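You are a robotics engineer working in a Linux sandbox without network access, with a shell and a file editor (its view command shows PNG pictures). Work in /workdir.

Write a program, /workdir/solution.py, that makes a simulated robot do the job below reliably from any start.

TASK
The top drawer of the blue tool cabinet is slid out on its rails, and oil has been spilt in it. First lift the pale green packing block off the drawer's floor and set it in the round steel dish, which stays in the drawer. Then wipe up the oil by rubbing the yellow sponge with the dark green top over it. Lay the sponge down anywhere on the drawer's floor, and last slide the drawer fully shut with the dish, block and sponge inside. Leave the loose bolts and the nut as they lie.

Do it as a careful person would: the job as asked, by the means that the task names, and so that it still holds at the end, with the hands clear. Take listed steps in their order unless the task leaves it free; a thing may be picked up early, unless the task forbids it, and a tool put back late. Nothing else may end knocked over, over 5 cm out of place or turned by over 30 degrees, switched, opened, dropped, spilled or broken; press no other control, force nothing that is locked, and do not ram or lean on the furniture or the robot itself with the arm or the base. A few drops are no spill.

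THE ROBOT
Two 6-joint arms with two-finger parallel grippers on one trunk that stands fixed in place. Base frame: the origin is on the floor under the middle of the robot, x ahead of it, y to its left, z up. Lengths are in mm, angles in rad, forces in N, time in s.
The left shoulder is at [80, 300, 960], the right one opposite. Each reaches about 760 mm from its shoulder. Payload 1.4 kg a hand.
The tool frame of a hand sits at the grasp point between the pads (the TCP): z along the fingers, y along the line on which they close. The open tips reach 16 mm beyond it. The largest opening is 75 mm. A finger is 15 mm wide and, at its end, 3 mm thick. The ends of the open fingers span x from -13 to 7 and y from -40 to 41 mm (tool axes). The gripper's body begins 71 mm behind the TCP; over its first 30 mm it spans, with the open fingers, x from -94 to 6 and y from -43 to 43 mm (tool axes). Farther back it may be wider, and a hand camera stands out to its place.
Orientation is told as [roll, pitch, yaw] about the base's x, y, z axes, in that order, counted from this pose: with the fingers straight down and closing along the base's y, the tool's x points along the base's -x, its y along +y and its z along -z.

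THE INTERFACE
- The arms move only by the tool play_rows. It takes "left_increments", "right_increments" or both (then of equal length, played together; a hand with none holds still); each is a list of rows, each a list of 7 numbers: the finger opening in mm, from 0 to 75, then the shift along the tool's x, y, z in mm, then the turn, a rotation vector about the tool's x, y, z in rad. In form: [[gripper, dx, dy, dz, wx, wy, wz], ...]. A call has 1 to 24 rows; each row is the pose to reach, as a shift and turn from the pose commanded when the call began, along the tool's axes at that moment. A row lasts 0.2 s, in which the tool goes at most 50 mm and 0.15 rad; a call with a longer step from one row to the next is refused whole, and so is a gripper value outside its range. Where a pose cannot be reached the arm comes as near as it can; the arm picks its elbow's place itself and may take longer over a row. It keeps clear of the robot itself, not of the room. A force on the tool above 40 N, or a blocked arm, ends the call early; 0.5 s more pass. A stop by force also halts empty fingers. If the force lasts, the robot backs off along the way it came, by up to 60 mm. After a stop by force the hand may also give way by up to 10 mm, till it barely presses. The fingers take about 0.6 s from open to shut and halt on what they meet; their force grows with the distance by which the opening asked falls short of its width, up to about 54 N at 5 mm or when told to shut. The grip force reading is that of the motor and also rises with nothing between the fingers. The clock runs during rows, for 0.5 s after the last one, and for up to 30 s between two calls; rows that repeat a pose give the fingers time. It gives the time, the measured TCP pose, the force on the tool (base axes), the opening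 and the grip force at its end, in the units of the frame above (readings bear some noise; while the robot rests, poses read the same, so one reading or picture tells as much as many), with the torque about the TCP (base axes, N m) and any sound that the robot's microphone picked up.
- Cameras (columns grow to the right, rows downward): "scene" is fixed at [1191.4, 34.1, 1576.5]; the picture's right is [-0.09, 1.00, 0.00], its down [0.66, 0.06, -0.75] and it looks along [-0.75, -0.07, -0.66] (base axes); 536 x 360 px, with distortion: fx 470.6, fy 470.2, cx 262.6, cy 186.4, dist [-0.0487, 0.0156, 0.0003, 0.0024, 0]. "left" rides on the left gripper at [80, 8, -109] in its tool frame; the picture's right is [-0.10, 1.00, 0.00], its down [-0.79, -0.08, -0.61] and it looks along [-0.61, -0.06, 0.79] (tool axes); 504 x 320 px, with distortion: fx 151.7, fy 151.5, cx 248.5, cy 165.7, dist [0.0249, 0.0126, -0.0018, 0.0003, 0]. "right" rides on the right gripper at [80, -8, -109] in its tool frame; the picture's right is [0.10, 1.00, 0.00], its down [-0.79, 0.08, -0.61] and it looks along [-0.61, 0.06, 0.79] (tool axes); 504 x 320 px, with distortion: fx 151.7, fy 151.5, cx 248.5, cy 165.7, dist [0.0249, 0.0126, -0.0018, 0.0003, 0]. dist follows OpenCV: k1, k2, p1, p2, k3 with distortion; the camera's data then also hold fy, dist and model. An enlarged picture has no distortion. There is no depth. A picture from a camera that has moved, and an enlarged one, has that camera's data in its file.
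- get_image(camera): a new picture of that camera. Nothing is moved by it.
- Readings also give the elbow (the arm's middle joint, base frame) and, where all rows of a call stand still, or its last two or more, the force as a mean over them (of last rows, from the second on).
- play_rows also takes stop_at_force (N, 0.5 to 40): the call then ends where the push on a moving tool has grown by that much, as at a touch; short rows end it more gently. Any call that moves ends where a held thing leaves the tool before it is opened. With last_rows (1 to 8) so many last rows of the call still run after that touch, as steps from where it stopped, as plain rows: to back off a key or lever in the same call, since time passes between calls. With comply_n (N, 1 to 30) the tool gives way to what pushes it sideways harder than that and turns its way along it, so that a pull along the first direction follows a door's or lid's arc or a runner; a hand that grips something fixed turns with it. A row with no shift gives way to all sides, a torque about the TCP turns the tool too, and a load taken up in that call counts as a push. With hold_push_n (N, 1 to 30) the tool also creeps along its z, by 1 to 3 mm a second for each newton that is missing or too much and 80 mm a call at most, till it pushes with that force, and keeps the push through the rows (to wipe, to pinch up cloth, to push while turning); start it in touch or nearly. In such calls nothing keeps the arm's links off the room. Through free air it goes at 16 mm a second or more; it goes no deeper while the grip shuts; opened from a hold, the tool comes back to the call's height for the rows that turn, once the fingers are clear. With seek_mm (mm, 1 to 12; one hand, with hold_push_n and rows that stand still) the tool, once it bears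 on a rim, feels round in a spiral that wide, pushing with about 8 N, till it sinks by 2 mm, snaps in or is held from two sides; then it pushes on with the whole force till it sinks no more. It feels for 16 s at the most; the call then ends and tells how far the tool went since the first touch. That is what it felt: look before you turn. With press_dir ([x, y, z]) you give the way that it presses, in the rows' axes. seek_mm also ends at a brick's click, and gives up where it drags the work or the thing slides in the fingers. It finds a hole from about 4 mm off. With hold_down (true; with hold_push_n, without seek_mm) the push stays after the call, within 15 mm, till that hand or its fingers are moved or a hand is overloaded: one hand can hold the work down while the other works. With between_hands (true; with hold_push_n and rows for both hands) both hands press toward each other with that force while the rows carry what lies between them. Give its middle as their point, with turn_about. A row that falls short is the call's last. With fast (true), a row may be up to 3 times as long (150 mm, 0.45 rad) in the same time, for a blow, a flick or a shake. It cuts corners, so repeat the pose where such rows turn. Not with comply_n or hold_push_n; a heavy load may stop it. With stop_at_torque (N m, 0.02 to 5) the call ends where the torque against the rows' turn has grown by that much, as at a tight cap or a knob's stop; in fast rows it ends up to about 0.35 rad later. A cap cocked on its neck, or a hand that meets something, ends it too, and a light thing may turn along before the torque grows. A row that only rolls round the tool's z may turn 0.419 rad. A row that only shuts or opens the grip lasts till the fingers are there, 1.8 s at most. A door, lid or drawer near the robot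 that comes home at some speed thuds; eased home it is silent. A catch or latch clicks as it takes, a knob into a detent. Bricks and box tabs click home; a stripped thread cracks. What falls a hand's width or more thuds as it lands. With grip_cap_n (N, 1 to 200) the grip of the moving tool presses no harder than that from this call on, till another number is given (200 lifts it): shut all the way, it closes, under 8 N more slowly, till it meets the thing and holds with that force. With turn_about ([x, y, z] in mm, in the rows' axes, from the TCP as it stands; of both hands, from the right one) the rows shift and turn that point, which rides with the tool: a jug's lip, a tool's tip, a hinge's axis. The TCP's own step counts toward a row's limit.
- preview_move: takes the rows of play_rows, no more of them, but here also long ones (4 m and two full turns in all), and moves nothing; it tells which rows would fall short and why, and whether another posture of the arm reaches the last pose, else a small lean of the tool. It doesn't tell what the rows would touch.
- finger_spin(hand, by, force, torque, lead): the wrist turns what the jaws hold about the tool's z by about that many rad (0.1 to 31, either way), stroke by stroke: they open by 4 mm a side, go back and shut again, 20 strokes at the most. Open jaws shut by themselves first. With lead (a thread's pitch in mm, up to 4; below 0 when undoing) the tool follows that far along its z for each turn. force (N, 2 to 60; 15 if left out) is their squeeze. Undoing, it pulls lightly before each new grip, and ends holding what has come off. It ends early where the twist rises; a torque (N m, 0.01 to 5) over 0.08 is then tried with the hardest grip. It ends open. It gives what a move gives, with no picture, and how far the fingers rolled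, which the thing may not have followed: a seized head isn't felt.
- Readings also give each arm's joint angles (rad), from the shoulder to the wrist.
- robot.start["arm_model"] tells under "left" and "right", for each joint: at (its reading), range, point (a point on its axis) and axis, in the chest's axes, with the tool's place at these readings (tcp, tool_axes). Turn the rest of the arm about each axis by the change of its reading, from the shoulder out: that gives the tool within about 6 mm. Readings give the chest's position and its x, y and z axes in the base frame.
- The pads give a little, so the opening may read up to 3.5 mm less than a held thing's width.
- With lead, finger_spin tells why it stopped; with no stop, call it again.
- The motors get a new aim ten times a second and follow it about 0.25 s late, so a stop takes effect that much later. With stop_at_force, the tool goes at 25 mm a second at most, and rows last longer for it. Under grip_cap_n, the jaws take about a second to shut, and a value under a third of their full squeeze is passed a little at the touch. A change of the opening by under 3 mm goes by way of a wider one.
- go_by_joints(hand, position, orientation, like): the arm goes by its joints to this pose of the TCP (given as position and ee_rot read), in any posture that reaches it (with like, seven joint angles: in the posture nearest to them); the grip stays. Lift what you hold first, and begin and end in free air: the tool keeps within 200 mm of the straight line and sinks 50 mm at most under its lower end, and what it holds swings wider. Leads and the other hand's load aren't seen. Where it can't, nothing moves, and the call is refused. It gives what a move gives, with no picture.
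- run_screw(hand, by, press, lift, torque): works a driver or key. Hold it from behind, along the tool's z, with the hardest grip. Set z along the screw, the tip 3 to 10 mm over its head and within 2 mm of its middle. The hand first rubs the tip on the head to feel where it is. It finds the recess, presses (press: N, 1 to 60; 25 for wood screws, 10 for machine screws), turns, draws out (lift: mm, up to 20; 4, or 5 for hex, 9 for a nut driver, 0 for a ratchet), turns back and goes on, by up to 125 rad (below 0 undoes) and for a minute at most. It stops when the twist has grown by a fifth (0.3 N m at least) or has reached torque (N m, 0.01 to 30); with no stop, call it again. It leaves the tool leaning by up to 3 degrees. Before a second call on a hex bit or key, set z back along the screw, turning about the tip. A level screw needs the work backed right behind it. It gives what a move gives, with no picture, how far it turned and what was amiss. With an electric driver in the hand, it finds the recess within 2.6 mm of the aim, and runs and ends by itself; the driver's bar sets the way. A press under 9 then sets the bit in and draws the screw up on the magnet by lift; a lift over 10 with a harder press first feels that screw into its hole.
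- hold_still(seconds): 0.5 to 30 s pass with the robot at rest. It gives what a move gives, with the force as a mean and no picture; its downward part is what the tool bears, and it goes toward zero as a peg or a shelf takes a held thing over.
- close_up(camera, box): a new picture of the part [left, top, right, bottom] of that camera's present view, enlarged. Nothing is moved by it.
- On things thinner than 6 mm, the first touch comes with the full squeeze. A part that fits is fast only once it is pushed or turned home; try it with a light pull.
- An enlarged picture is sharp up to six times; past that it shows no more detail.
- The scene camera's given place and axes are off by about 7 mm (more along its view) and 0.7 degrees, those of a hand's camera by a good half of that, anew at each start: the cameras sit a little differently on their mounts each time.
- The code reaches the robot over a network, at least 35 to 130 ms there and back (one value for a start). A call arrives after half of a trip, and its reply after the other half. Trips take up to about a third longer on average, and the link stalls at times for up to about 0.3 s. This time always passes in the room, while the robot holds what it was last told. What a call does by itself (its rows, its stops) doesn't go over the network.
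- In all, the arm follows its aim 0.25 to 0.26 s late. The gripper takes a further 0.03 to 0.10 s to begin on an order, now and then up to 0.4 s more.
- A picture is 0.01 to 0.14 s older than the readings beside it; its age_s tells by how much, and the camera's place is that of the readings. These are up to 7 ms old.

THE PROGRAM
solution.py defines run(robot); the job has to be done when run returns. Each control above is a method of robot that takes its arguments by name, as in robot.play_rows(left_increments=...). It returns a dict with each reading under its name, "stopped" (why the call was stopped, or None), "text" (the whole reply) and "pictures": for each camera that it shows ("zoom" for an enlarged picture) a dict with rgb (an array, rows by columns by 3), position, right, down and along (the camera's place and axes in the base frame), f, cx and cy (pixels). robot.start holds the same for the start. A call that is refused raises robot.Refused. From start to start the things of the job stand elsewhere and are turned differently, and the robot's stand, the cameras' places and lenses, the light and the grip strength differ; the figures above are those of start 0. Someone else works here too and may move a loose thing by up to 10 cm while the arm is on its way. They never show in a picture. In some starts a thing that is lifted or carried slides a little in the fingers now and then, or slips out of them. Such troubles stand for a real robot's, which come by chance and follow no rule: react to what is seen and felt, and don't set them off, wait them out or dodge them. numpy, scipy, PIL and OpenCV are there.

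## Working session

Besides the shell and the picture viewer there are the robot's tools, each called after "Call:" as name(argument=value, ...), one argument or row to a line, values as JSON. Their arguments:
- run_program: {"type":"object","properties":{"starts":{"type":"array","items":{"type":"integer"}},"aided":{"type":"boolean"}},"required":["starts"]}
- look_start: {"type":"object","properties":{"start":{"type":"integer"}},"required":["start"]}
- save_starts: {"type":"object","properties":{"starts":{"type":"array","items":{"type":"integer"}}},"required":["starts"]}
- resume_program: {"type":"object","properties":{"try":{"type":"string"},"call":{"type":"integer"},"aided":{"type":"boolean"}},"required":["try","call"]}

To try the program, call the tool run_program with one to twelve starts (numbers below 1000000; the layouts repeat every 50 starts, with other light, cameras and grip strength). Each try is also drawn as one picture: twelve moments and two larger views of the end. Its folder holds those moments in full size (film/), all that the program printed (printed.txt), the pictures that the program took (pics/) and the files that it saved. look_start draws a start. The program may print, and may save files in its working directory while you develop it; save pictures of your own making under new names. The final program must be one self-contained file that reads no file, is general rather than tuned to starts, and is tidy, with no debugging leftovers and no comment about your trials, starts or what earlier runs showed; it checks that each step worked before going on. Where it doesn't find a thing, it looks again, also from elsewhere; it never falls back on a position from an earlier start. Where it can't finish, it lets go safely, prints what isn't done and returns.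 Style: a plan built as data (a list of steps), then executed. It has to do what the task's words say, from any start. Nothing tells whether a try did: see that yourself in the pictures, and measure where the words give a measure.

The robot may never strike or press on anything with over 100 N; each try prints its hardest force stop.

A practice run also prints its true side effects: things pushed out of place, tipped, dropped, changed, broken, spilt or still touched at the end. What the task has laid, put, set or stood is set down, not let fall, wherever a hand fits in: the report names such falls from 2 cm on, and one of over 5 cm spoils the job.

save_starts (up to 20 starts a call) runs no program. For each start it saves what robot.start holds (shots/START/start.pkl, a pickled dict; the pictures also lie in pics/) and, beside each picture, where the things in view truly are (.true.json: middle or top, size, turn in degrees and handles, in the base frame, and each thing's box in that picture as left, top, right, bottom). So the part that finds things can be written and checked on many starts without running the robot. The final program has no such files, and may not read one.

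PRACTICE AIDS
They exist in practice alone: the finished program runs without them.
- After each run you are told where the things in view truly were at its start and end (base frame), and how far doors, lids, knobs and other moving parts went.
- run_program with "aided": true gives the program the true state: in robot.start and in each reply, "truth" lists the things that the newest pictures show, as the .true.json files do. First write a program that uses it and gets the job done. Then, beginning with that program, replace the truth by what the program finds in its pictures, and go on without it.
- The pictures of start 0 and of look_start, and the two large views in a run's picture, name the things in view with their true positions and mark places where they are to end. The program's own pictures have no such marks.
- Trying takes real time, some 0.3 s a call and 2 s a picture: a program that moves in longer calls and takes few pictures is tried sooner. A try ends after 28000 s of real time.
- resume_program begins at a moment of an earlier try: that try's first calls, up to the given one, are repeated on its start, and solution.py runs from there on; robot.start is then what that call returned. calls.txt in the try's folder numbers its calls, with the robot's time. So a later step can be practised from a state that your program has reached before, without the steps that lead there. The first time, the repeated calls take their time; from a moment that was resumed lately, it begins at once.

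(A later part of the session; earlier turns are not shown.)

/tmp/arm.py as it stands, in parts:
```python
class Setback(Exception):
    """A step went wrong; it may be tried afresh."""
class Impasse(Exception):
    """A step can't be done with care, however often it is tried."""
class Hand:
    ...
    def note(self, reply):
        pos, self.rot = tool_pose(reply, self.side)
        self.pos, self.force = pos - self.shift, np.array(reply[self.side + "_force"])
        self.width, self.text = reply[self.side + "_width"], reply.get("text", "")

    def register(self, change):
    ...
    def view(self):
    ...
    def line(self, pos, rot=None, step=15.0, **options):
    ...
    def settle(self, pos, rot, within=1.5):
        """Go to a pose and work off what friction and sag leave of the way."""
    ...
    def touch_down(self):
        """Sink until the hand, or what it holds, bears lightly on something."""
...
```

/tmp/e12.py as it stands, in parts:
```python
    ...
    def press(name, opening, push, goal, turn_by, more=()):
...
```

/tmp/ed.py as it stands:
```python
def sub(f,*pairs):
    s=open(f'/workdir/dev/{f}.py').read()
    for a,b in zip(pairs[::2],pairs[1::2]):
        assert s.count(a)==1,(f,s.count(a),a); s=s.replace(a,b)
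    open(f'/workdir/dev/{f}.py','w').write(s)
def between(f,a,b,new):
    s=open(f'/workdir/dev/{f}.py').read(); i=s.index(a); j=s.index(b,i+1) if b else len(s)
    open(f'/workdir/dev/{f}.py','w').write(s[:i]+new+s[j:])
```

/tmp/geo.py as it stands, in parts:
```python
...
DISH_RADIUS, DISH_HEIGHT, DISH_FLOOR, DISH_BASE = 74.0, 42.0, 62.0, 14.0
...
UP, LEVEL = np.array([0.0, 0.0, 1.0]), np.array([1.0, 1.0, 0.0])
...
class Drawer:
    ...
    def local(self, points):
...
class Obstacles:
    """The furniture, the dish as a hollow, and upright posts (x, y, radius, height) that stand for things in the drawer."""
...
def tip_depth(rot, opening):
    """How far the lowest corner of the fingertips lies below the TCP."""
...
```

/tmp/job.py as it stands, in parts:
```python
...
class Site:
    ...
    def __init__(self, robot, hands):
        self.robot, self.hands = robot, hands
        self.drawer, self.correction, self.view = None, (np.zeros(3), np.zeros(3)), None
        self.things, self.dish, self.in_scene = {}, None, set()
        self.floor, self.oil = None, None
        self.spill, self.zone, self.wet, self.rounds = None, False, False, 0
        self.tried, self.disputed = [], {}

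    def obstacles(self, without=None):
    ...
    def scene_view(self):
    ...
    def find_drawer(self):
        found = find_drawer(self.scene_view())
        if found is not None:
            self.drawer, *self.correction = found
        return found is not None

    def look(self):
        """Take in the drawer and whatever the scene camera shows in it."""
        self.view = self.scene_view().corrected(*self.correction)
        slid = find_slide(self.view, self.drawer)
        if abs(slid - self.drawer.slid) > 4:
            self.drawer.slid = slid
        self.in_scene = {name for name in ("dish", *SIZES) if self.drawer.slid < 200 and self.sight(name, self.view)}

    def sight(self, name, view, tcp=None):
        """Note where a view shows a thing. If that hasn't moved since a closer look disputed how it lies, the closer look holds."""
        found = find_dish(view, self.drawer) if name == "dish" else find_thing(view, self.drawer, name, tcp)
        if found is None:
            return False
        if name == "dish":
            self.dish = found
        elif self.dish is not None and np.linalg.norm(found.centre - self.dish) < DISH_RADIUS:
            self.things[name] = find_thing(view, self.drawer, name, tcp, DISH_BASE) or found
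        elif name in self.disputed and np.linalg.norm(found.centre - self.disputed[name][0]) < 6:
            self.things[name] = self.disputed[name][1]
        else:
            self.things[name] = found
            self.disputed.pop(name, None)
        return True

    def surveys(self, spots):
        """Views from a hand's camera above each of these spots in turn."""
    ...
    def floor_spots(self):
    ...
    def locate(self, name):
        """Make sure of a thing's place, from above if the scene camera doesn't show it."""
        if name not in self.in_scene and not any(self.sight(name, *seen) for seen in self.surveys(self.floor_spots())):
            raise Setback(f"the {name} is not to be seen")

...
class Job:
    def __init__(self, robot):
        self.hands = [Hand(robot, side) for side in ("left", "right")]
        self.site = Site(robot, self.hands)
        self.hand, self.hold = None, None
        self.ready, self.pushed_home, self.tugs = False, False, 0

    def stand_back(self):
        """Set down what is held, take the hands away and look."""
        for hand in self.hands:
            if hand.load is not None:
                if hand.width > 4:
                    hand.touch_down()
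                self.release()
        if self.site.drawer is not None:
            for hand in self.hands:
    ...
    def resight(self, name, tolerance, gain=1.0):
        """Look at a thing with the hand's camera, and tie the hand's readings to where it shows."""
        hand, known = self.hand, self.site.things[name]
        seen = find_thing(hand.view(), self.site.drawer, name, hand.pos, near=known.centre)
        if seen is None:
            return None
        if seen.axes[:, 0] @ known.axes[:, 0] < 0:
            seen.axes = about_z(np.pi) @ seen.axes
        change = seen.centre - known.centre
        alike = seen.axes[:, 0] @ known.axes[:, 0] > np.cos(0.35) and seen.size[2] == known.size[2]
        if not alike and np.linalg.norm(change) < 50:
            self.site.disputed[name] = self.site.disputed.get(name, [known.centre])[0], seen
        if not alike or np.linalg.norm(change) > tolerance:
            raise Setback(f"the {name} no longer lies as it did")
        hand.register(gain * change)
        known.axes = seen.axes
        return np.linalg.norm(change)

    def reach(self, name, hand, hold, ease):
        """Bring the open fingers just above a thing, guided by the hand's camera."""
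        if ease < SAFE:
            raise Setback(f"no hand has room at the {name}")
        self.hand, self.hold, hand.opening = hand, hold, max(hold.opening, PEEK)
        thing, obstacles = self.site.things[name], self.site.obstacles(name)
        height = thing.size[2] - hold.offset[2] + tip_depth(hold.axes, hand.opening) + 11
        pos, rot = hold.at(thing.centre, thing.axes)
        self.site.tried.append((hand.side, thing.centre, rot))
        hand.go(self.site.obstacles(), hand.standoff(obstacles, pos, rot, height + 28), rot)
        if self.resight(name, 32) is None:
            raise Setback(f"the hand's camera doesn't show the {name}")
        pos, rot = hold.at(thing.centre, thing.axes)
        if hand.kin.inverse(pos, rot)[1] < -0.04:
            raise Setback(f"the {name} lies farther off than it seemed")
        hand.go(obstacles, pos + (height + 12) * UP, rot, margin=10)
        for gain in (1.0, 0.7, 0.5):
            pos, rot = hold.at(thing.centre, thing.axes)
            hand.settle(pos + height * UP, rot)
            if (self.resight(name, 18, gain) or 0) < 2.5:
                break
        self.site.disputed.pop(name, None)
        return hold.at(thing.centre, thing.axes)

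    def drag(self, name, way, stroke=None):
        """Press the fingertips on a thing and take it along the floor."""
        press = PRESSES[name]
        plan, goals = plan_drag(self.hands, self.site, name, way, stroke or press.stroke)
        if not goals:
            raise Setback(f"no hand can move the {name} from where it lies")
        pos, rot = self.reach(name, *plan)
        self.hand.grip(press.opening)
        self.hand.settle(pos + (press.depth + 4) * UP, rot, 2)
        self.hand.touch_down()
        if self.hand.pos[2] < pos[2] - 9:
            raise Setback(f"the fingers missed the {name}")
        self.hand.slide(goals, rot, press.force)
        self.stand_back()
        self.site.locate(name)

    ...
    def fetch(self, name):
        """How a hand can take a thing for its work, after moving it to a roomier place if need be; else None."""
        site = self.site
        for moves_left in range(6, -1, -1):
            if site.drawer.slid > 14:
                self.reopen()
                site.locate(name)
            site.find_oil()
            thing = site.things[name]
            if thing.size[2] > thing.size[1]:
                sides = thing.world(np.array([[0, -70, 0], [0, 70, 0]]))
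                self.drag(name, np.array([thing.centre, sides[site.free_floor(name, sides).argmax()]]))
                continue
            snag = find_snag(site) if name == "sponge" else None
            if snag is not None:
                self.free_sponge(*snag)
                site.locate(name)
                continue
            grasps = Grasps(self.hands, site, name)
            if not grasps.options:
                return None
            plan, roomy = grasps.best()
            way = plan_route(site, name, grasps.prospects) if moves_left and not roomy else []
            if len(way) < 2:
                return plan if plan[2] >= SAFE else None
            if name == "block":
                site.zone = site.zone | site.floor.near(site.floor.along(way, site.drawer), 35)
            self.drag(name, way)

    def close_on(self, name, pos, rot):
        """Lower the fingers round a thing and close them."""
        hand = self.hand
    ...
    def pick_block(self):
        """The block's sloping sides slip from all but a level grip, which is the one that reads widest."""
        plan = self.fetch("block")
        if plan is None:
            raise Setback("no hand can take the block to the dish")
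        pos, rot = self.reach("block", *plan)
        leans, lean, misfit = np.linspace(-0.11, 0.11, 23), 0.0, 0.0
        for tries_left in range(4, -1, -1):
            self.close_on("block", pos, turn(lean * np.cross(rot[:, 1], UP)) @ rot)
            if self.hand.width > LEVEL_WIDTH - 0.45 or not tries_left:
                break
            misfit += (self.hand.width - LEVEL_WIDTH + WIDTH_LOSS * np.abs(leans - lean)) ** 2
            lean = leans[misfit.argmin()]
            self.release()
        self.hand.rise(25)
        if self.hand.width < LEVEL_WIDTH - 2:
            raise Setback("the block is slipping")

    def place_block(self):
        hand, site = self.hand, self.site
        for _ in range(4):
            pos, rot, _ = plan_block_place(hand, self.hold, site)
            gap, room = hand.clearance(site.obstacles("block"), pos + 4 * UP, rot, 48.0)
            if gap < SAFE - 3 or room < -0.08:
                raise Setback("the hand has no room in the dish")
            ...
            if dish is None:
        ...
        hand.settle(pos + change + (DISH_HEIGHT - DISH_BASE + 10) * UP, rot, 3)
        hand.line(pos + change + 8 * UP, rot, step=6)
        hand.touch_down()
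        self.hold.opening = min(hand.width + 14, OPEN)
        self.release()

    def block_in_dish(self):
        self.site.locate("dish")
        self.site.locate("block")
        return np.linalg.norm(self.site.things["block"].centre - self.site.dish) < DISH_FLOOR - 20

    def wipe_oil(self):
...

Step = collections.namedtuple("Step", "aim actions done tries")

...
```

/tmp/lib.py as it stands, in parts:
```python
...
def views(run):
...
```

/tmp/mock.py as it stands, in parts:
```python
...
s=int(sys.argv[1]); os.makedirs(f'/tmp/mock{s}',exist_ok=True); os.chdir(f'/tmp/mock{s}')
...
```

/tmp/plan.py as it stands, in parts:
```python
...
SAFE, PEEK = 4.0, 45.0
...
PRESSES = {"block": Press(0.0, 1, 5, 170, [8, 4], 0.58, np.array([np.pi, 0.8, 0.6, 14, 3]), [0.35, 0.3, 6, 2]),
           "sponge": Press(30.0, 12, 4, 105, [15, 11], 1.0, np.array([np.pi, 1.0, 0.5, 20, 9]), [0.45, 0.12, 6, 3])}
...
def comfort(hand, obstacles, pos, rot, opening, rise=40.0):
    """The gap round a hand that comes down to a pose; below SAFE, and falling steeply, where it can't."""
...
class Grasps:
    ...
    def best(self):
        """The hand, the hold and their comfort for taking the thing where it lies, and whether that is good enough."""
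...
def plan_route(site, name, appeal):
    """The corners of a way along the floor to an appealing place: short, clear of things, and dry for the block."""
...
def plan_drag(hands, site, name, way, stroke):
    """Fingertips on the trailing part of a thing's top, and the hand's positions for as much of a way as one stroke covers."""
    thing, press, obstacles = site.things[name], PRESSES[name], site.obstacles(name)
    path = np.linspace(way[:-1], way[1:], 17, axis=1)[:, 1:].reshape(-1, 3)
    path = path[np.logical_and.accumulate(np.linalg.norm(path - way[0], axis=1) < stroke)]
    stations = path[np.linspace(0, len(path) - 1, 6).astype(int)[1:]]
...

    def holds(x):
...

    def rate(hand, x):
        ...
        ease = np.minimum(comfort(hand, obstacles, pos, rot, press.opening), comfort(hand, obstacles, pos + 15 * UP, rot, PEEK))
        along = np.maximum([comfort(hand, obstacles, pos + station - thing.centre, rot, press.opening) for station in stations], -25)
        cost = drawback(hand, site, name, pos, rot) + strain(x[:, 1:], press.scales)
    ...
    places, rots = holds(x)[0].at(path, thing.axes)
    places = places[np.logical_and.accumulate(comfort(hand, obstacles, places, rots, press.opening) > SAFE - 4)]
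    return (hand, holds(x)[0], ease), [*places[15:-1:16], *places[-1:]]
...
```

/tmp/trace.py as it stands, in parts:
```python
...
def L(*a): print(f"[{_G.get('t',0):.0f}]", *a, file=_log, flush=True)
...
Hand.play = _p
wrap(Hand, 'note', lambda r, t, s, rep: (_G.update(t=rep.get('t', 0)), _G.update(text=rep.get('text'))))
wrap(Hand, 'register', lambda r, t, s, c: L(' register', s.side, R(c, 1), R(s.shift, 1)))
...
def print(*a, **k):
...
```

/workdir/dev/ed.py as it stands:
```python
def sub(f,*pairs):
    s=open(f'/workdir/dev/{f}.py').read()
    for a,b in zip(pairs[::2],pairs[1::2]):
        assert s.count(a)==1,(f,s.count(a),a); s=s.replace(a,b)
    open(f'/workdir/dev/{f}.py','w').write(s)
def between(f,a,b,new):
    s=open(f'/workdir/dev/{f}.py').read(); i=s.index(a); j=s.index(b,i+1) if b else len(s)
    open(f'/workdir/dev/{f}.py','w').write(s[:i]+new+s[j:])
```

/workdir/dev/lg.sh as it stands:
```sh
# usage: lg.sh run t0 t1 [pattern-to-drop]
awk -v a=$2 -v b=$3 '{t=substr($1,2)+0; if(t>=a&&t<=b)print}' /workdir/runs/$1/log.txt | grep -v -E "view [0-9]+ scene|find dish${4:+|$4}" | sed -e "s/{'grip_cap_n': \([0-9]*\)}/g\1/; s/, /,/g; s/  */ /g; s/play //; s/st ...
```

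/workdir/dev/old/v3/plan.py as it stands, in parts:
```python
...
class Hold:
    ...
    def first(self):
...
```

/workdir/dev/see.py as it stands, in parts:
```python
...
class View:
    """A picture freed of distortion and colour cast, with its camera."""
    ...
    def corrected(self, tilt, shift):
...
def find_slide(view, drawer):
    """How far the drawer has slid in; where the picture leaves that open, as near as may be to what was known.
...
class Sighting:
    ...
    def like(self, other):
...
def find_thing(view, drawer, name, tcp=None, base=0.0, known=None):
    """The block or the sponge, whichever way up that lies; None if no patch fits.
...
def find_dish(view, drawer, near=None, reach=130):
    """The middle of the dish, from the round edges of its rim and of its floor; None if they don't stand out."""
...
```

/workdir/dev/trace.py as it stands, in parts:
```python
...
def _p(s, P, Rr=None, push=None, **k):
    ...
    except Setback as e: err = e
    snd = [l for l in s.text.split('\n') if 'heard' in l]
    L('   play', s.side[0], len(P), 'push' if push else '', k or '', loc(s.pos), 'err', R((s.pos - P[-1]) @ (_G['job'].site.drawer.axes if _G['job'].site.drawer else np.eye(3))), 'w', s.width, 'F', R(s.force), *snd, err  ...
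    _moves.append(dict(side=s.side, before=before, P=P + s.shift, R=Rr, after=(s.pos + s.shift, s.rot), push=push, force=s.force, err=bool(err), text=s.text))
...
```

```bash
cd /workdir/dev; cat > e11.py <<'EOF'
from ed import *
sub('arm','''        self.width, self.text = reply[self.side + "_width"], reply.get("text", "")
''','''        self.width, self.clock = reply[self.side + "_width"], reply["t"]
''')
sub('plan','''    thing, press, obstacles = site.things[name], PRESSES[name], site.obstacles(name)
    path =''','''    thing, press, obstacles = site.things[name], PRESSES[name], site.obstacles(name)
    passing = Obstacles(site.drawer, None, obstacles.posts) if thing.base else obstacles
    path =''',
'''comfort(hand, obstacles, pos + station - thing.centre, rot, press.opening)''','''comfort(hand, passing, pos + station - thing.centre, rot, press.opening)''',
'''comfort(hand, obstacles, places, rots, press.opening) > SAFE - 4''','''comfort(hand, passing, places, rots, press.opening) > SAFE - 4''')
sub('job','''        self.things, self.dish, self.in_scene = {}, None, set()
''','''        self.things, self.dish, self.in_scene = {}, None, set()
        self.first_view, self.dish_home = None, None
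''',
'''        found = find_drawer(self.scene_view())
        if found is not None:
            self.drawer, *self.correction = found
        return found is not None
''','''        view = self.scene_view()
        found, self.first_view = find_drawer(view), self.first_view or view
        if found is not None:
            self.drawer, *self.correction = found
            self.dish_home = find_dish(self.first_view.corrected(*self.correction), self.drawer)
        return found is not None

    def dish_astray(self):
        """How far, and which way, the dish stands from the place in the drawer where it was first seen."""
        return self.dish + self.drawer.slid * self.drawer.axes[:, 0] - self.dish_home
''',
'''            self.dish = found
        elif self.dish is not None''','''            self.dish = found
            if self.dish_home is None:
                self.dish_home = found + self.drawer.slid * self.drawer.axes[:, 0]
        elif self.dish is not None''',
'''        if name not in self.in_scene and not any(self.sight(name, *seen) for seen in self.surveys(self.floor_spots())):
''','''        spots = [*([self.things[name].centre] if name in self.things else []), *self.floor_spots()]
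        if name not in self.in_scene and not any(self.sight(name, *seen) for seen in self.surveys(spots)):
''',
'''        self.ready, self.pushed_home, self.tugs = False, False, 0
''','''        self.ready, self.pushed_home, self.tugs = False, False, 0
        self.set_down, self.fell_in, self.deadline = False, 0, np.inf

    def clock(self):
        return max(hand.clock for hand in self.hands)

    def mind_time(self):
        if self.clock() > self.deadline:
            raise Impasse("it takes too long")
''',
'''        seen = find_thing(hand.view(), self.site.drawer, name, hand.pos, near=known.centre)
''','''        seen = find_thing(hand.view(), self.site.drawer, name, hand.pos, known.base, known)
''',
'''        alike = seen.axes[:, 0] @ known.axes[:, 0] > np.cos(0.35) and seen.size[2] == known.size[2]
        if not alike and np.linalg.norm(change) < 50:''','''        if not seen.like(known) and np.linalg.norm(change) < 50:''',
'''        if not alike or np.linalg.norm(change) > tolerance:''','''        if not seen.like(known) or np.linalg.norm(change) > tolerance:''',
'''        if ease < SAFE:
            raise Setback(f"no hand has room at the {name}")
''','''        self.mind_time()
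        if ease < SAFE:
            raise Setback(f"no hand has room at the {name}")
''',
'''tip_depth(hold.axes, hand.opening) + 11
''','''tip_depth(hold.axes, hand.opening) + 11 + thing.base
''',
'''        self.hand.settle(pos + (press.depth + 4) * UP, rot, 2)
''','''        self.hand.settle(pos + (press.depth + 4 + self.site.things[name].base) * UP, rot, 2)
''',
'''            plan, roomy = grasps.best()
            way = plan_route(site, name, grasps.prospects) if moves_left and not roomy else []
            if len(way) < 2:
                return plan if plan[2] >= SAFE else None
            if name == "block":
''','''            plan, roomy = grasps.best()
            if thing.base:
                way = np.array([thing.centre, site.dish + thing.base * UP])
                way = way if moves_left > 4 and not roomy and np.linalg.norm(way[1] - way[0]) > 12 else []
            else:
                way = plan_route(site, name, grasps.prospects) if moves_left and not roomy else []
            if len(way) < 2:
                return plan if plan[2] >= SAFE else None
            if name == "block" and not thing.base:
''',
'''        plan = self.fetch("block")
        if plan is None:''','''        self.set_down, plan = False, self.fetch("block")
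        if plan is None:''',
'''        hand.line(pos + change + 8 * UP, rot, step=6)
        hand.touch_down()
''','''        hand.line(pos + change + 8 * UP, rot, step=6)
        self.set_down = True
        hand.touch_down()
''',
'''        self.site.locate("dish")
        self.site.locate("block")
        return np.linalg.norm(self.site.things["block"].centre - self.site.dish) < DISH_FLOOR - 20
''','''        """A block that has slipped and fallen into the dish is taken up and set down anew, if a few tries will do it."""
        self.site.locate("dish")
        self.site.locate("block")
        inside = np.linalg.norm((self.site.things["block"].centre - self.site.dish) * LEVEL) < DISH_FLOOR - 22
        self.fell_in += inside and not self.set_down
        return inside and (self.set_down or self.fell_in > 4)

    def return_dish(self):
        """Slide a dish that has been shifted back toward its place, with the fingertips on the block in it."""
        self.site.locate("block")
        block, astray = self.site.things["block"], self.site.dish_astray()
        if not block.base:
            raise Impasse("the block is not in the dish")
        back = -astray * max(1 - 25 / np.linalg.norm(astray), 0.5)
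        self.drag("block", np.array([block.centre, block.centre + back]))

    def dish_at_home(self):
        self.site.locate("dish")
        return np.linalg.norm(self.site.dish_astray()) < 42
''')
between('job','Step = collections',None,'''# The job ends at a vital step that fails; `patience` is in seconds.
Step = collections.namedtuple("Step", "aim actions done tries patience vital")

PLAN = [
    Step("find the open drawer", [Job.get_ready], Job.is_ready, 3, 200, True),
    Step("set the packing block in the dish", [Job.pick_block, Job.place_block], Job.block_in_dish, 12, 800, True),
    Step("keep the dish in its place", [Job.return_dish], Job.dish_at_home, 5, 300, False),
    Step("wipe up the oil and lay the sponge down", [Job.wipe_oil], Job.oil_gone, 10, 1000, True),
    Step("keep the dish in its place", [Job.return_dish], Job.dish_at_home, 3, 200, False),
    Step("slide the drawer shut", [Job.push_drawer], Job.drawer_shut, 3, 300, True),
]


def carry_out(job, step, troubles):
    """Work at a step until a look shows it done; the hands are empty and clear at each look."""
    job.deadline = job.clock() + step.patience
    for tries_left in range(step.tries, -1, -1):
        try:
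            job.stand_back()
            if step.done(job):
                return True
            job.mind_time()
            for action in step.actions if tries_left else []:
                action(job)
        except troubles as trouble:
            print(f"Trying to {step.aim}: {trouble}")
        except Impasse as reason:
            print(f"Unable to {step.aim}: {reason}")
            break
    return False


def run(robot):
    job, done = Job(robot), {step.aim: False for step in PLAN}
    for step in PLAN:
        done[step.aim] = carry_out(job, step, (Setback, robot.Refused))
        if step.vital and not done[step.aim]:
            break
    undone = [aim for aim in done if not done[aim]]
    print("Not done: " + "; ".join(undone) if undone else "The job is done.")
''')
sub('trace',"""    snd = [l for l in s.text.split('\\n') if 'heard' in l]""","""    s.text = _G.get('text') or ''; snd = [l for l in s.text.split('\\n') if 'heard' in l]""")
EOF
python e11.py; grep -n "\.text\|\.force" arm.py job.py plan.py; cat mock.py | head -70
cat > z17.py <<'EOF'
from lib import *
import glob
old={}; exec(''.join(open(f'/workdir/dev/old/v7/{n}.py').read() for n in 'kin geo see'.split()),old)
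for run in sys.argv[1:]:
  for p in sorted(glob.glob(f'/workdir/runs/{run}*/views.pkl')):
    o=views(p.split('/')[3]); sc=[e for e in o if e['tag']=='scene']
    e=sc[2]; d=e['d']; first=sc[0]; v0=View(dict(rgb=first['rgb'],f=first['f'],cx=first['centre'][0],cy=first['centre'][1],right=first['axes'][0],down=first['axes'][1],along=first['axes'][2],position=first['position'])); v0.covered=first['covered']
    h=find_dish(v0.corrected(*e['corr']),d) if d else None
    e=sc[3]; h2=find_dish(e['view'],e['d'])
    out=[(find_slide(e['view'],e['d']),old['find_slide'](e['view'],e['d'])) for e in (sc[3],sc[len(sc)//2],sc[-1])]
    print(p.split('/')[3],'first',None if h is None else d.local(h)[:2].round(),'later',None if h2 is None else d.local(h2)[:2].round(),[(int(a),int(b)) for a,b in out],flush=True)
EOF
export OMP_NUM_THREADS=1; (timeout 280 python z17.py 046 043 > /tmp/a.txt 2>&1 &  timeout 280 python z17.py 045 041 > /tmp/b.txt 2>&1; wait); cat /tmp/a.txt /tmp/b.txt
```

```text
arm.py:22:        self.pos, self.force = pos - self.shift, np.array(reply[self.side + "_force"])
job.py:220:        self.hand.slide(goals, rot, press.force)
job.py:321:        hand.grip(0.0, GRIPS[name].force)
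"""Smoke test of ../solution.py on a kinematic stand-in: python mock.py START [slide] [stand]"""
from common import *
import sys,os,time,copy
from scipy.spatial.transform import Rotation as Ro
s=int(sys.argv[1]); os.makedirs(f'/tmp/mock{s}',exist_ok=True); os.chdir(f'/tmp/mock{s}')
src=open('/workdir/solution.py').read(); cut=src.find('\nimport pickle, time'); cut=len(src) if cut<0 else cut
G={}; exec(src[:cut],G); S=load(s); T=truth(s); Rd,o=dframe(T); D=G['Drawer'](o[0],o[1],np.arctan2(Rd[1,0],Rd[0,0])); UP=G['UP']
sp=T['sponge'];C=np.array(sp['corners']);e=max([C[1]-C[0],C[2]-C[1]],key=lambda x:np.linalg.norm(x[:2])); b=T['packing block']
W={'block':[np.array([*b['centre'][:2],795.]),np.radians(b['yaw']),G['SIZES']['block']],'sponge':[np.array([*sp['centre'][:2],795.]),np.arctan2(e[1],e[0]),G['SIZES']['sponge']]}
if 'stand' in sys.argv: W['sponge'][2]=W['sponge'][2][[0,2,1]]
dish=np.array([*T['steel parts dish']['centre'][:2],795.]); st=dict(slid=25. if 'slide' in sys.argv else 0.,wiped=0)
G['find_thing']=lambda v,d,n,*a,**k: G['Sighting'](W[n][2],*W[n][0][:2],W[n][1])
G['find_dish']=lambda *a,**k: dish.copy()
G['find_slide']=lambda *a: st['slid']
_tr=G['FloorMap'].traces; G['FloorMap'].traces=lambda f,z: _tr(f,z)&(st['wiped']<3)
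_fi=G['FloorMap'].__init__
def fi(f,v,d,so): _fi(f,V0[0] if V0 else (V0.append(v) or v),d,[]); f.shown=f.shown|True
V0=[]; G['FloorMap'].__init__=fi
exec(src[cut:],G)
class Robot:
    class Refused(Exception): pass
    def __init__(r): r.start=S; r.P={h:list(G['tool_pose'](S,h)) for h in('left','right')}; r.w={'left':75.,'right':75.}; r.held=None; r.n=0
    def get_image(r,camera): return {'pictures':{camera:S['pictures'][camera]}}
    def play_rows(r,**k):
        h='left' if 'left_increments' in k else 'right'; rows=np.array(k[h+'_increments']); p,R=r.P[h]; r.n+=1
        assert 1<=len(rows)<=24 and np.isfinite(rows).all() and 0<=rows[:,0].min() and rows[:,0].max()<=75
        steps=np.diff(np.vstack([np.zeros(7),rows]),axis=0); assert np.linalg.norm(steps[:,1:4],axis=1).max()<=50*(3 if k.get('fast') else 1)
        q,Q=p+R@rows[-1,1:4],R@Ro.from_rotvec(rows[-1,4:]).as_matrix(); tip=G['tip_depth'](Q,r.w[h]); near=min(W,key=lambda n:np.linalg.norm((W[n][0]-p)[:2])); on=np.linalg.norm((W[near][0]-p)[:2])<45
        if 'hold_push_n' in k:
            top=on and not r.held and r.w[h]<40; q[2]=795+tip+((W[near][2][2]-(10 if near=='sponge' else 0)) if top else 5)
            if top: W[near][0]=W[near][0]+(q-p)*[1,1,0]; W[near][2]=G['SIZES'][near]
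            if near=='sponge' and np.linalg.norm(D.local(q)[:2]-[87,0])<70: st['wiped']+=1
        l=D.local(q)
        if r.w[h]==0 and abs(l[2]-915)<25 and abs(l[1])<300:
            if D.local(p)[0]>225-st['slid']: 
                st['slid']=min(375,max(st['slid'],268-l[0])); q=D.world([max(l[0],268-375),l[1],l[2]])
            elif l[0]>190: st['slid']=0.
        if r.held and r.held[0]==h:
            n=r.held[1]; W[n][0]=(q+Q@R.T@(W[n][0]+r.held[2]*UP-p)); r.held[2]=W[n][0][2]-795; W[n][0][2]=795; M=Q@R.T; W[n][1]+=np.arctan2(M[1,0],M[0,0])
        if rows[-1,0]==0 and k.get('grip_cap_n',200)<100 and on: r.held=[h,near,0.]
        if rows[-1,0]>0 and r.held and r.held[0]==h: r.held=None
        r.w[h]=(38.6 if r.held[1]=='block' else 48.) if r.held and r.held[0]==h else rows[-1,0]; r.P[h]=[q,Q]
        return {h+'_position':q,h+'_ee_rot':Ro.from_matrix(Q@G['DOWN'].T).as_euler('xyz'),h+'_force':[0,0,0],h+'_width':r.w[h],'stopped':None,'text':'','t':r.n}
t=time.time(); rb=Robot(); G['run'](rb); print(s,'calls',rb.n,f'{time.time()-t:.0f}s',st)
046_start105 first [  55. -210.] later [  55. -210.] [(0, 0), (0, 0), (375, 166)]
046_start106 first [  48. -219.] later [  47. -220.] [(0, 0), (0, 0), (375, 375)]
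046_start108 first [ 127. -210.] later [ 125. -210.] [(0, 0), (0, 0), (375, 375)]
046_start113 first [  94. -218.] later [  95. -219.] [(0, 0), (0, 0), (375, 375)]
046_start114 first [ 114. -220.] later [ 114. -220.] [(0, 0), (1, 1), (375, 375)]
046_start116 first [  97. -224.] later [  97. -223.] [(0, 0), (0, 0), (0, 0)]
046_start118 first [  86. -218.] later [  89. -217.] [(0, 0), (3, 3), (3, 3)]
046_start119 first [ 125. -224.] later [ 122. -225.] [(0, 0), (0, 0), (375, 375)]
046_start120 first [  45. -199.] later [  46. -200.] [(0, 0), (0, 0), (375, 375)]
046_start126 first [ 101. -225.] later [ 100. -224.] [(0, 0), (0, 0), (375, 375)]
046_start143 first [  89. -220.] later [  89. -222.] [(0, 0), (0, 0), (375, 375)]
046_start161 first [  48. -207.] later [  49. -206.] [(0, 0), (1, 1), (1, 1)]
043_start53 first [  67. -210.] later [  67. -210.] [(0, 0), (0, 0), (375, 375)]
043_start54 first [ 113. -225.] later [ 111. -225.] [(0, 0), (0, 0), (353, 353)]
043_start57 first [   7. -214.] later [  10. -214.] [(0, 0), (0, 0), (375, 375)]
043_start62 first [  96. -208.] later [  96. -214.] [(0, 0), (1, 1), (1, 1)]
043_start77 first [  71. -219.] later [  71. -219.] [(0, 0), (1, 1), (3, 3)]
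043_start78 first [  28. -208.] later [  32. -209.] [(0, 0), (0, 0), (0, 0)]
043_start84 first [  66. -190.] later [  65. -189.] [(0, 0), (1, 1), (374, 374)]
043_start85 first [ 123. -186.] later [ 123. -186.] [(0, 0), (1, 1), (2, 2)]
043_start87 first [ 109. -213.] later [ 107. -214.] [(0, 0), (0, 0), (0, 0)]
043_start90 first [  27. -194.] later [  29. -195.] [(0, 0), (1, 1), (1, 1)]
045_start100 first [  96. -203.] later [  97. -204.] [(0, 0), (0, 0), (375, 375)]
045_start102 first [  81. -224.] later [  80. -224.] [(0, 0), (1, 1), (374, 374)]
045_start103 first [  67. -212.] later [  67. -213.] [(0, 0), (0, 0), (375, 375)]
045_start104 first [ 110. -226.] later [ 110. -226.] [(0, 0), (0, 0), (375, 375)]
045_start111 first [  45. -208.] later [  44. -208.] [(0, 0), (1, 1), (375, 375)]
045_start112 first [  91. -209.] later [  95. -213.] [(0, 0), (1, 1), (375, 375)]
045_start127 first [  65. -222.] later [  65. -222.] [(0, 0), (16, 16), (374, 373)]
045_start128 first [  29. -209.] later [  22. -154.] [(0, 0), (0, 0), (375, 375)]
045_start134 first [  59. -188.] later [  59. -188.] [(0, 0), (4, 4), (5, 5)]
045_start135 first [ 127. -185.] later [ 127. -185.] [(0, 0), (1, 1), (375, 375)]
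045_start140 first [  28. -192.] later [  28. -192.] [(0, 0), (1, 1), (375, 375)]
045_start148 first [  96. -211.] later [  94. -212.] [(0, 0), (0, 0), (375, 375)]
041_start18 first [  89. -214.] later [  88. -215.] [(0, 0), (0, 0), (360, 360)]
041_start29 first [  91. -213.] later [ 100. -209.] [(0, 0), (0, 0), (0, 0)]
041_start37 first [ 107. -208.] later [ 105. -210.] [(0, 0), (0, 0), (0, 1)]
041_start43 first [  94. -220.] later [  90. -222.] [(0, 0), (0, 0), (375, 375)]
```

```bash
cd /workdir/dev; cat > e12.py <<'EOF'
from ed import *
sub('job','''        found, self.first_view = find_drawer(view), self.first_view or view
        if found is not None:
            self.drawer, *self.correction = found
            self.dish_home = find_dish(self.first_view.corrected(*self.correction), self.drawer)
''','''        found, self.first_view = find_drawer(view), self.first_view or view
        if found is not None:
            self.drawer, *self.correction = found
''',
'''            self.dish = found
            if self.dish_home is None:
                self.dish_home = found + self.drawer.slid * self.drawer.axes[:, 0]
''','''            self.dish = found
            if self.dish_home is None:
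                first = find_dish(self.first_view.corrected(*self.correction), self.drawer, found)
                self.dish_home = found if first is None else first
''')
sub('arm','''        self.pos, self.force = pos - self.shift, np.array(reply[self.side + "_force"])
        self.width, self.clock = reply[self.side + "_width"], reply["t"]
''','''        self.pos, self.width, self.clock = pos - self.shift, reply[self.side + "_width"], reply["t"]
''')
sub('trace',"""_G.update(text=rep.get('text'))))""","""_G.update(text=rep.get('text')), setattr(s, 'force', np.array(rep[s.side + '_force']))))""")
EOF
python e12.py; cat build.sh; cat > short.py <<'EOF'
PLAN[:] = [PLAN[0], PLAN[1]._replace(patience=260), PLAN[2]._replace(patience=130), PLAN[5]]
EOF
cat trace.py short.py > trace2.py; sed -i "s/^G\['find_thing'\]=.*/G['find_thing']=lambda v,d,n,t=None,base=0.0,*a,**k: G['Sighting'](W[n][2],*W[n][0][:2],W[n][1],base)/" mock.py
sh build.sh trace2.py; export OMP_NUM_THREADS=1; timeout 200 python mock.py 14 2>&1 | tail -5
```

```text
cd /workdir/dev; cat kin.py geo.py see.py arm.py plan.py job.py $@ > ../solution.py; python -m py_compile ../solution.py && rm -rf ../__pycache__; wc -l ../solution.py
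1740 ../solution.py
Trying to set the packing block in the dish: no hand has room at the block
The job is done.
14 calls 75 26s {'slid': 375, 'wiped': 0}
```

Call:
run_program(
  starts=[114,119,128,118,87,116],
  aided=true,
)

```text
start 114: the program ran to its end; ended at 182 s after 113 calls; force stops 0; side effects: sponge was laid on the spill, not wiped over it; picture: runs/047_start114/film.png
truly, at the start (base frame, mm): packing block middle [435.0, -70.0, 803.0], turned -32.0 degrees; steel parts dish middle [339.0, 74.0, 816.0], turned 71.0 degrees; sponge middle [576.0, -187.0, 811.0]; top tool cabinet drawer inside top [577.0, -3.0, 795.0], turned -45.0 degrees; top tool cabinet drawer middle [506.0, -74.0, 838.0], slid to 375.0 (shut 0.0, open 375.0); bolt middle [568.0, 115.0, 803.0], turned -41.0 degrees; index card middle [658.0, 304.0, 961.0], turned -45.0 degrees
truly, at the end (base frame, mm): packing block middle [606.0, 340.0, 817.0], turned -35.0 degrees; steel parts dish middle [605.0, 339.0, 816.0], turned 71.0 degrees; sponge middle [841.0, 78.0, 811.0]; top tool cabinet drawer middle [771.0, 191.0, 838.0], slid to 0.0 (shut 0.0, open 375.0); index card middle [658.0, 304.0, 961.0], turned -45.0 degrees
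truly, parts that move: top tool cabinet drawer slides from 0 (shut) to 375 (open) mm: 375 at the start, -0 to 375 on the way, 0 at the end; argon valve turns from 0 (shut) to 120 (open) degrees: 0 at the start, 0 to 0 on the way, 0 at the end; second tool cabinet drawer slides from 0 (shut) to 375 (open) mm: 0 at the start, 0 to 0 on the way, 0 at the end
The job is done.

start 119: the program ran to its end; ended at 161 s after 100 calls; force stops 0; side effects: sponge was laid on the spill, not wiped over it; picture: runs/047_start119/film.png
truly, at the start (base frame, mm): packing block middle [435.0, 37.0, 803.0], turned 66.0 degrees; steel parts dish middle [333.0, 142.0, 816.0], turned 38.0 degrees; sponge middle [647.0, -168.0, 811.0]; top tool cabinet drawer inside top [577.0, 68.0, 795.0], turned -45.0 degrees; top tool cabinet drawer middle [506.0, -3.0, 838.0], slid to 375.0 (shut 0.0, open 375.0); bolt middle [568.0, 185.0, 803.0], turned -41.0 degrees; nut middle [656.0, 78.0, 799.0], turned -25.0 degrees; index card middle [658.0, 375.0, 961.0], turned -45.0 degrees; plastic cup middle [806.0, 240.0, 1010.0], turned -45.0 degrees; second tool cabinet drawer middle [771.0, 262.0, 687.0], slid to 0.0 (shut 0.0, open 375.0)
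truly, at the end (base frame, mm): packing block middle [597.0, 404.0, 817.0], turned 47.0 degrees; steel parts dish middle [598.0, 407.0, 816.0], turned 38.0 degrees; sponge middle [912.0, 97.0, 811.0]; top tool cabinet drawer middle [770.0, 261.0, 838.0], slid to 0.9 (shut 0.0, open 375.0); index card middle [658.0, 375.0, 961.0], turned -45.0 degrees
truly, parts that move: top tool cabinet drawer slides from 0 (shut) to 375 (open) mm: 375 at the start, 0 to 375 on the way, 0.9 at the end; second tool cabinet drawer slides from 0 (shut) to 375 (open) mm: 0 at the start, 0 to 0 on the way, 0 at the end
The job is done.

start 128: the program ran to its end; ended at 165 s after 93 calls; force stops 0; side effects: sponge was laid on the spill, not wiped over it; picture: runs/047_start128/film.png
truly, at the start (base frame, mm): packing block middle [450.0, 148.0, 803.0], turned -92.0 degrees; steel parts dish middle [573.0, 299.0, 816.0], turned 94.0 degrees; sponge middle [567.0, -141.0, 811.0]; top tool cabinet drawer inside top [606.0, 90.0, 795.0], turned -90.0 degrees; top tool cabinet drawer middle [505.0, 90.0, 838.0], slid to 375.0 (shut 0.0, open 375.0); bolt middle [682.0, 180.0, 803.0], turned -86.0 degrees; nut middle [669.0, 41.0, 799.0], turned -70.0 degrees; bolt middle [667.0, -125.0, 803.0], turned -61.0 degrees; index card middle [880.0, 250.0, 961.0], turned -90.0 degrees
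truly, at the end (base frame, mm): packing block middle [948.0, 297.0, 817.0], turned -114.0 degrees; steel parts dish middle [948.0, 299.0, 816.0], turned 94.0 degrees; top tool cabinet drawer middle [880.0, 90.0, 838.0], slid to 0.0 (shut 0.0, open 375.0)
truly, parts that move: top tool cabinet drawer slides from 0 (shut) to 375 (open) mm: 375 at the start, -0 to 375 on the way, 0 at the end; third tool cabinet drawer slides from 0 (shut) to 375 (open) mm: 0 at the start, 0 to 0 on the way, 0 at the end
Trying to set the packing block in the dish: the block no longer lies as it did
The job is done.

start 118: the program ran to its end; ended at 283 s after 168 calls; force stops 0; side effects: sponge was laid on the spill, not wiped over it; picture: runs/047_start118/film.png
truly, at the start (base frame, mm): packing block middle [414.0, 16.0, 803.0], turned -136.0 degrees; steel parts dish middle [366.0, 158.0, 816.0], turned -144.0 degrees; sponge middle [668.0, -203.0, 812.0]; top tool cabinet drawer inside top [577.0, 68.0, 795.0], turned -45.0 degrees; top tool cabinet drawer middle [506.0, -3.0, 838.0], slid to 375.0 (shut 0.0, open 375.0); bolt middle [568.0, 185.0, 803.0], turned -41.0 degrees; nut middle [656.0, 78.0, 799.0], turned -25.0 degrees; index card middle [658.0, 375.0, 961.0], turned -45.0 degrees; second tool cabinet drawer middle [771.0, 262.0, 687.0], slid to 0.0 (shut 0.0, open 375.0); plastic cup middle [806.0, 240.0, 1010.0], turned -45.0 degrees
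truly, at the end (base frame, mm): packing block middle [641.0, 426.0, 817.0], turned -140.0 degrees; steel parts dish middle [635.0, 426.0, 816.0], turned -149.0 degrees; sponge middle [933.0, 62.0, 812.0]; top tool cabinet drawer middle [771.0, 262.0, 838.0], slid to -0.0 (shut 0.0, open 375.0); index card middle [658.0, 375.0, 961.0], turned -45.0 degrees
truly, parts that move: top tool cabinet drawer slides from 0 (shut) to 375 (open) mm: 375 at the start, -0 to 375 on the way, -0 at the end; second tool cabinet drawer slides from 0 (shut) to 375 (open) mm: 0 at the start, 0 to 0 on the way, 0 at the end; third tool cabinet drawer slides from 0 (shut) to 375 (open) mm: 0 at the start, 0 to 0 on the way, 0 at the end
Trying to set the packing block in the dish: the block no longer lies as it did
Trying to set the packing block in the dish: the left arm stopped: stopped in row 10 (left hand): the held thing left the tool; the commanded pose is now the measured one
The job is done.

start 87: the program ran to its end; ended at 185 s after 112 calls; force stops 0; side effects: sponge was laid on the spill, not wiped over it; picture: runs/047_start87/film.png
truly, at the start (base frame, mm): packing block middle [429.0, 18.0, 803.0], turned -45.0 degrees; steel parts dish middle [355.0, 143.0, 816.0], turned -147.0 degrees; sponge middle [663.0, -206.0, 811.0]; top tool cabinet drawer inside top [577.0, 68.0, 795.0], turned -45.0 degrees; top tool cabinet drawer middle [506.0, -3.0, 838.0], slid to 375.0 (shut 0.0, open 375.0); bolt middle [568.0, 185.0, 803.0], turned -41.0 degrees; nut middle [656.0, 78.0, 799.0], turned -25.0 degrees; index card middle [658.0, 375.0, 961.0], turned -45.0 degrees; plastic cup middle [806.0, 240.0, 1010.0], turned -45.0 degrees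; second tool cabinet drawer middle [771.0, 262.0, 687.0], slid to 0.0 (shut 0.0, open 375.0)
truly, at the end (base frame, mm): packing block middle [616.0, 408.0, 817.0], turned -44.0 degrees; steel parts dish middle [620.0, 408.0, 816.0], turned -147.0 degrees; top tool cabinet drawer middle [771.0, 262.0, 838.0], slid to 0.0 (shut 0.0, open 375.0); index card middle [658.0, 375.0, 961.0], turned -45.0 degrees
truly, parts that move: top tool cabinet drawer slides from 0 (shut) to 375 (open) mm: 375 at the start, -0 to 375 on the way, 0 at the end; second tool cabinet drawer slides from 0 (shut) to 375 (open) mm: 0 at the start, 0 to 0 on the way, 0 at the end; third tool cabinet drawer slides from 0 (shut) to 375 (open) mm: 0 at the start, 0 to 0 on the way, 0 at the end
The job is done.

start 116: the program ran to its end; ended at 200 s after 118 calls; force stops 0; side effects: sponge was laid on the spill, not wiped over it; picture: runs/047_start116/film.png
truly, at the start (base frame, mm): packing block middle [429.0, -52.0, 803.0], turned -45.0 degrees; steel parts dish middle [351.0, 88.0, 816.0], turned 12.0 degrees; sponge middle [668.0, -199.0, 811.0]; top tool cabinet drawer inside top [577.0, -3.0, 795.0], turned -45.0 degrees; top tool cabinet drawer middle [506.0, -74.0, 838.0], slid to 375.0 (shut 0.0, open 375.0); bolt middle [568.0, 115.0, 803.0], turned -41.0 degrees; index card middle [658.0, 304.0, 961.0], turned -45.0 degrees; rubber stamp middle [707.0, 467.0, 997.0], turned -45.0 degrees
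truly, at the end (base frame, mm): packing block middle [599.0, 363.0, 817.0], turned -48.0 degrees; steel parts dish middle [616.0, 353.0, 816.0], turned 12.0 degrees; top tool cabinet drawer middle [771.0, 191.0, 838.0], slid to -0.0 (shut 0.0, open 375.0); index card middle [658.0, 304.0, 961.0], turned -45.0 degrees
truly, parts that move: top tool cabinet drawer slides from 0 (shut) to 375 (open) mm: 375 at the start, -0 to 375 on the way, -0 at the end; second tool cabinet drawer slides from 0 (shut) to 375 (open) mm: 0 at the start, 0 to 0 on the way, 0 at the end; third tool cabinet drawer slides from 0 (shut) to 375 (open) mm: 0 at the start, 0 to 0 on the way, 0 at the end
Trying to set the packing block in the dish: the block no longer lies as it did
The job is done.
```

```bash
cd /workdir/dev; cat > short.py <<'EOF'
def _away(job):
    if '_orig' not in _G:
        _G['_orig'] = job.site.dish_home.copy(); u, v, _ = job.site.drawer.local(job.site.dish)
        k = int(abs(job.hands[0].kin.base[0] * 977 + u * 131)) % 3
        off = [[-90, 5, 0], [-65, 60, 0], [-25, 80, 0]][k]
        job.site.dish_home = job.site.dish_home + job.site.drawer.axes @ off; L('HOME', off)
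    return job.dish_at_home()
def _back(job):
    job.site.dish_home = _G['_orig']
    return job.dish_at_home()
PLAN[:] = [PLAN[0], PLAN[1]._replace(patience=150), PLAN[2]._replace(patience=100, done=_away), PLAN[2]._replace(patience=80, done=_back)]
EOF
cat trace.py short.py > trace2.py; sh build.sh trace2.py; sh lg.sh 047_start118 40 230 "play" | head -70
```

```text
1750 ../solution.py
[42] view 6 left
[42] find block ([150,-82,0],0,'')
[42] register left [2.2,1.4,0.0] [2.2,1.4,0.0]
[48] view 7 left
[48] find block ([125,-37,0],-4,'')
[48] PRINT Trying to set the packing block in the dish: the block no longer lies as it did
[63] slid 0.0
[63] find block ([125,-36,0],-6,'')
[63] find sponge ([129,249,0],61,'')
[63] oil 1965 ([45,-58],[139,50]) [[-77,-110,34],[-62,39,10],[-55,190,18]]
[63] grasps block 3.2s 396
[63] hold? 0.2s left [11,0,18] tilt 9 roll 0 ease -45.6
[63] route 2.1s [[125,-36],[145,-66],[145,-86],[125,-96],[45,-96],[25,-86]]
[63] drag 3.3s left [0,-4,32] tilt 20 roll -9 ease 15.0
[63] goals [[145,-61],[145,-81],[125,-91],[45,-91],[25,-81]]
[80] view 9 left
[80] find block ([132,-33,0],-4,'')
[80] register left [-2.9,-7.0,0.0] [-0.8,-5.6,0.0]
[85] view 10 left
[85] find block ([126,-36,0],-5,'')
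[85] register left [-0.9,-0.1,0.0] [-1.7,-5.8,0.0]
[126] slid 0.0
[126] find block ([30,-96,0],-6,'')
[126] find sponge ([129,248,0],60,'')
[126] oil 2108 ([37,-62],[141,52]) [[-76,-110,34],[-62,39,11],[-56,190,17]]
[126] grasps block 3.5s 396
[126] hold! 0.2s left [-2,0,17] tilt 3 roll 0 ease 14.5
[136] view 12 left
[136] find block ([32,-90,0],-2,'')
[136] register left [3.0,-5.0,0.0] [1.3,-10.8,0.0]
[139] view 13 left
[139] find block ([30,-97,0],-2,'')
[139] register left [-0.5,1.4,0.0] [0.9,-9.4,0.0]
[153] plan_block_place 0.3s [90,-220,32] tilt 2 roll -0 ease 15.0
[156] PRINT Trying to set the packing block in the dish: the left arm stopped: row 10 (left hand): the held thing left the tool; 
[177] slid 0.0
[177] find block ([42,-107,0],-6,'')
[177] find sponge ([129,249,0],61,'')
[177] oil 2146 ([37,-62],[141,56]) [[-77,-110,34],[-62,39,11],[-56,190,17]]
[177] grasps block 3.2s 396
[177] hold! 0.2s left [7,0,18] tilt 6 roll 0 ease 11.3
[187] view 15 left
[187] find block ([44,-106,0],-3,'')
[187] register left [-0.8,-1.3,0.0] [0.1,-10.7,0.0]
[192] view 16 left
[192] find block ([40,-107,0],-2,'')
[192] register left [1.8,1.8,0.0] [1.8,-9.0,0.0]
[194] view 17 left
[194] find block ([42,-106,0],-3,'')
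[194] register left [0.4,0.2,0.0] [2.2,-8.8,0.0]
[208] plan_block_place 0.4s [80,-218,32] tilt 6 roll -0 ease 15.0
[212] view 18 left
```

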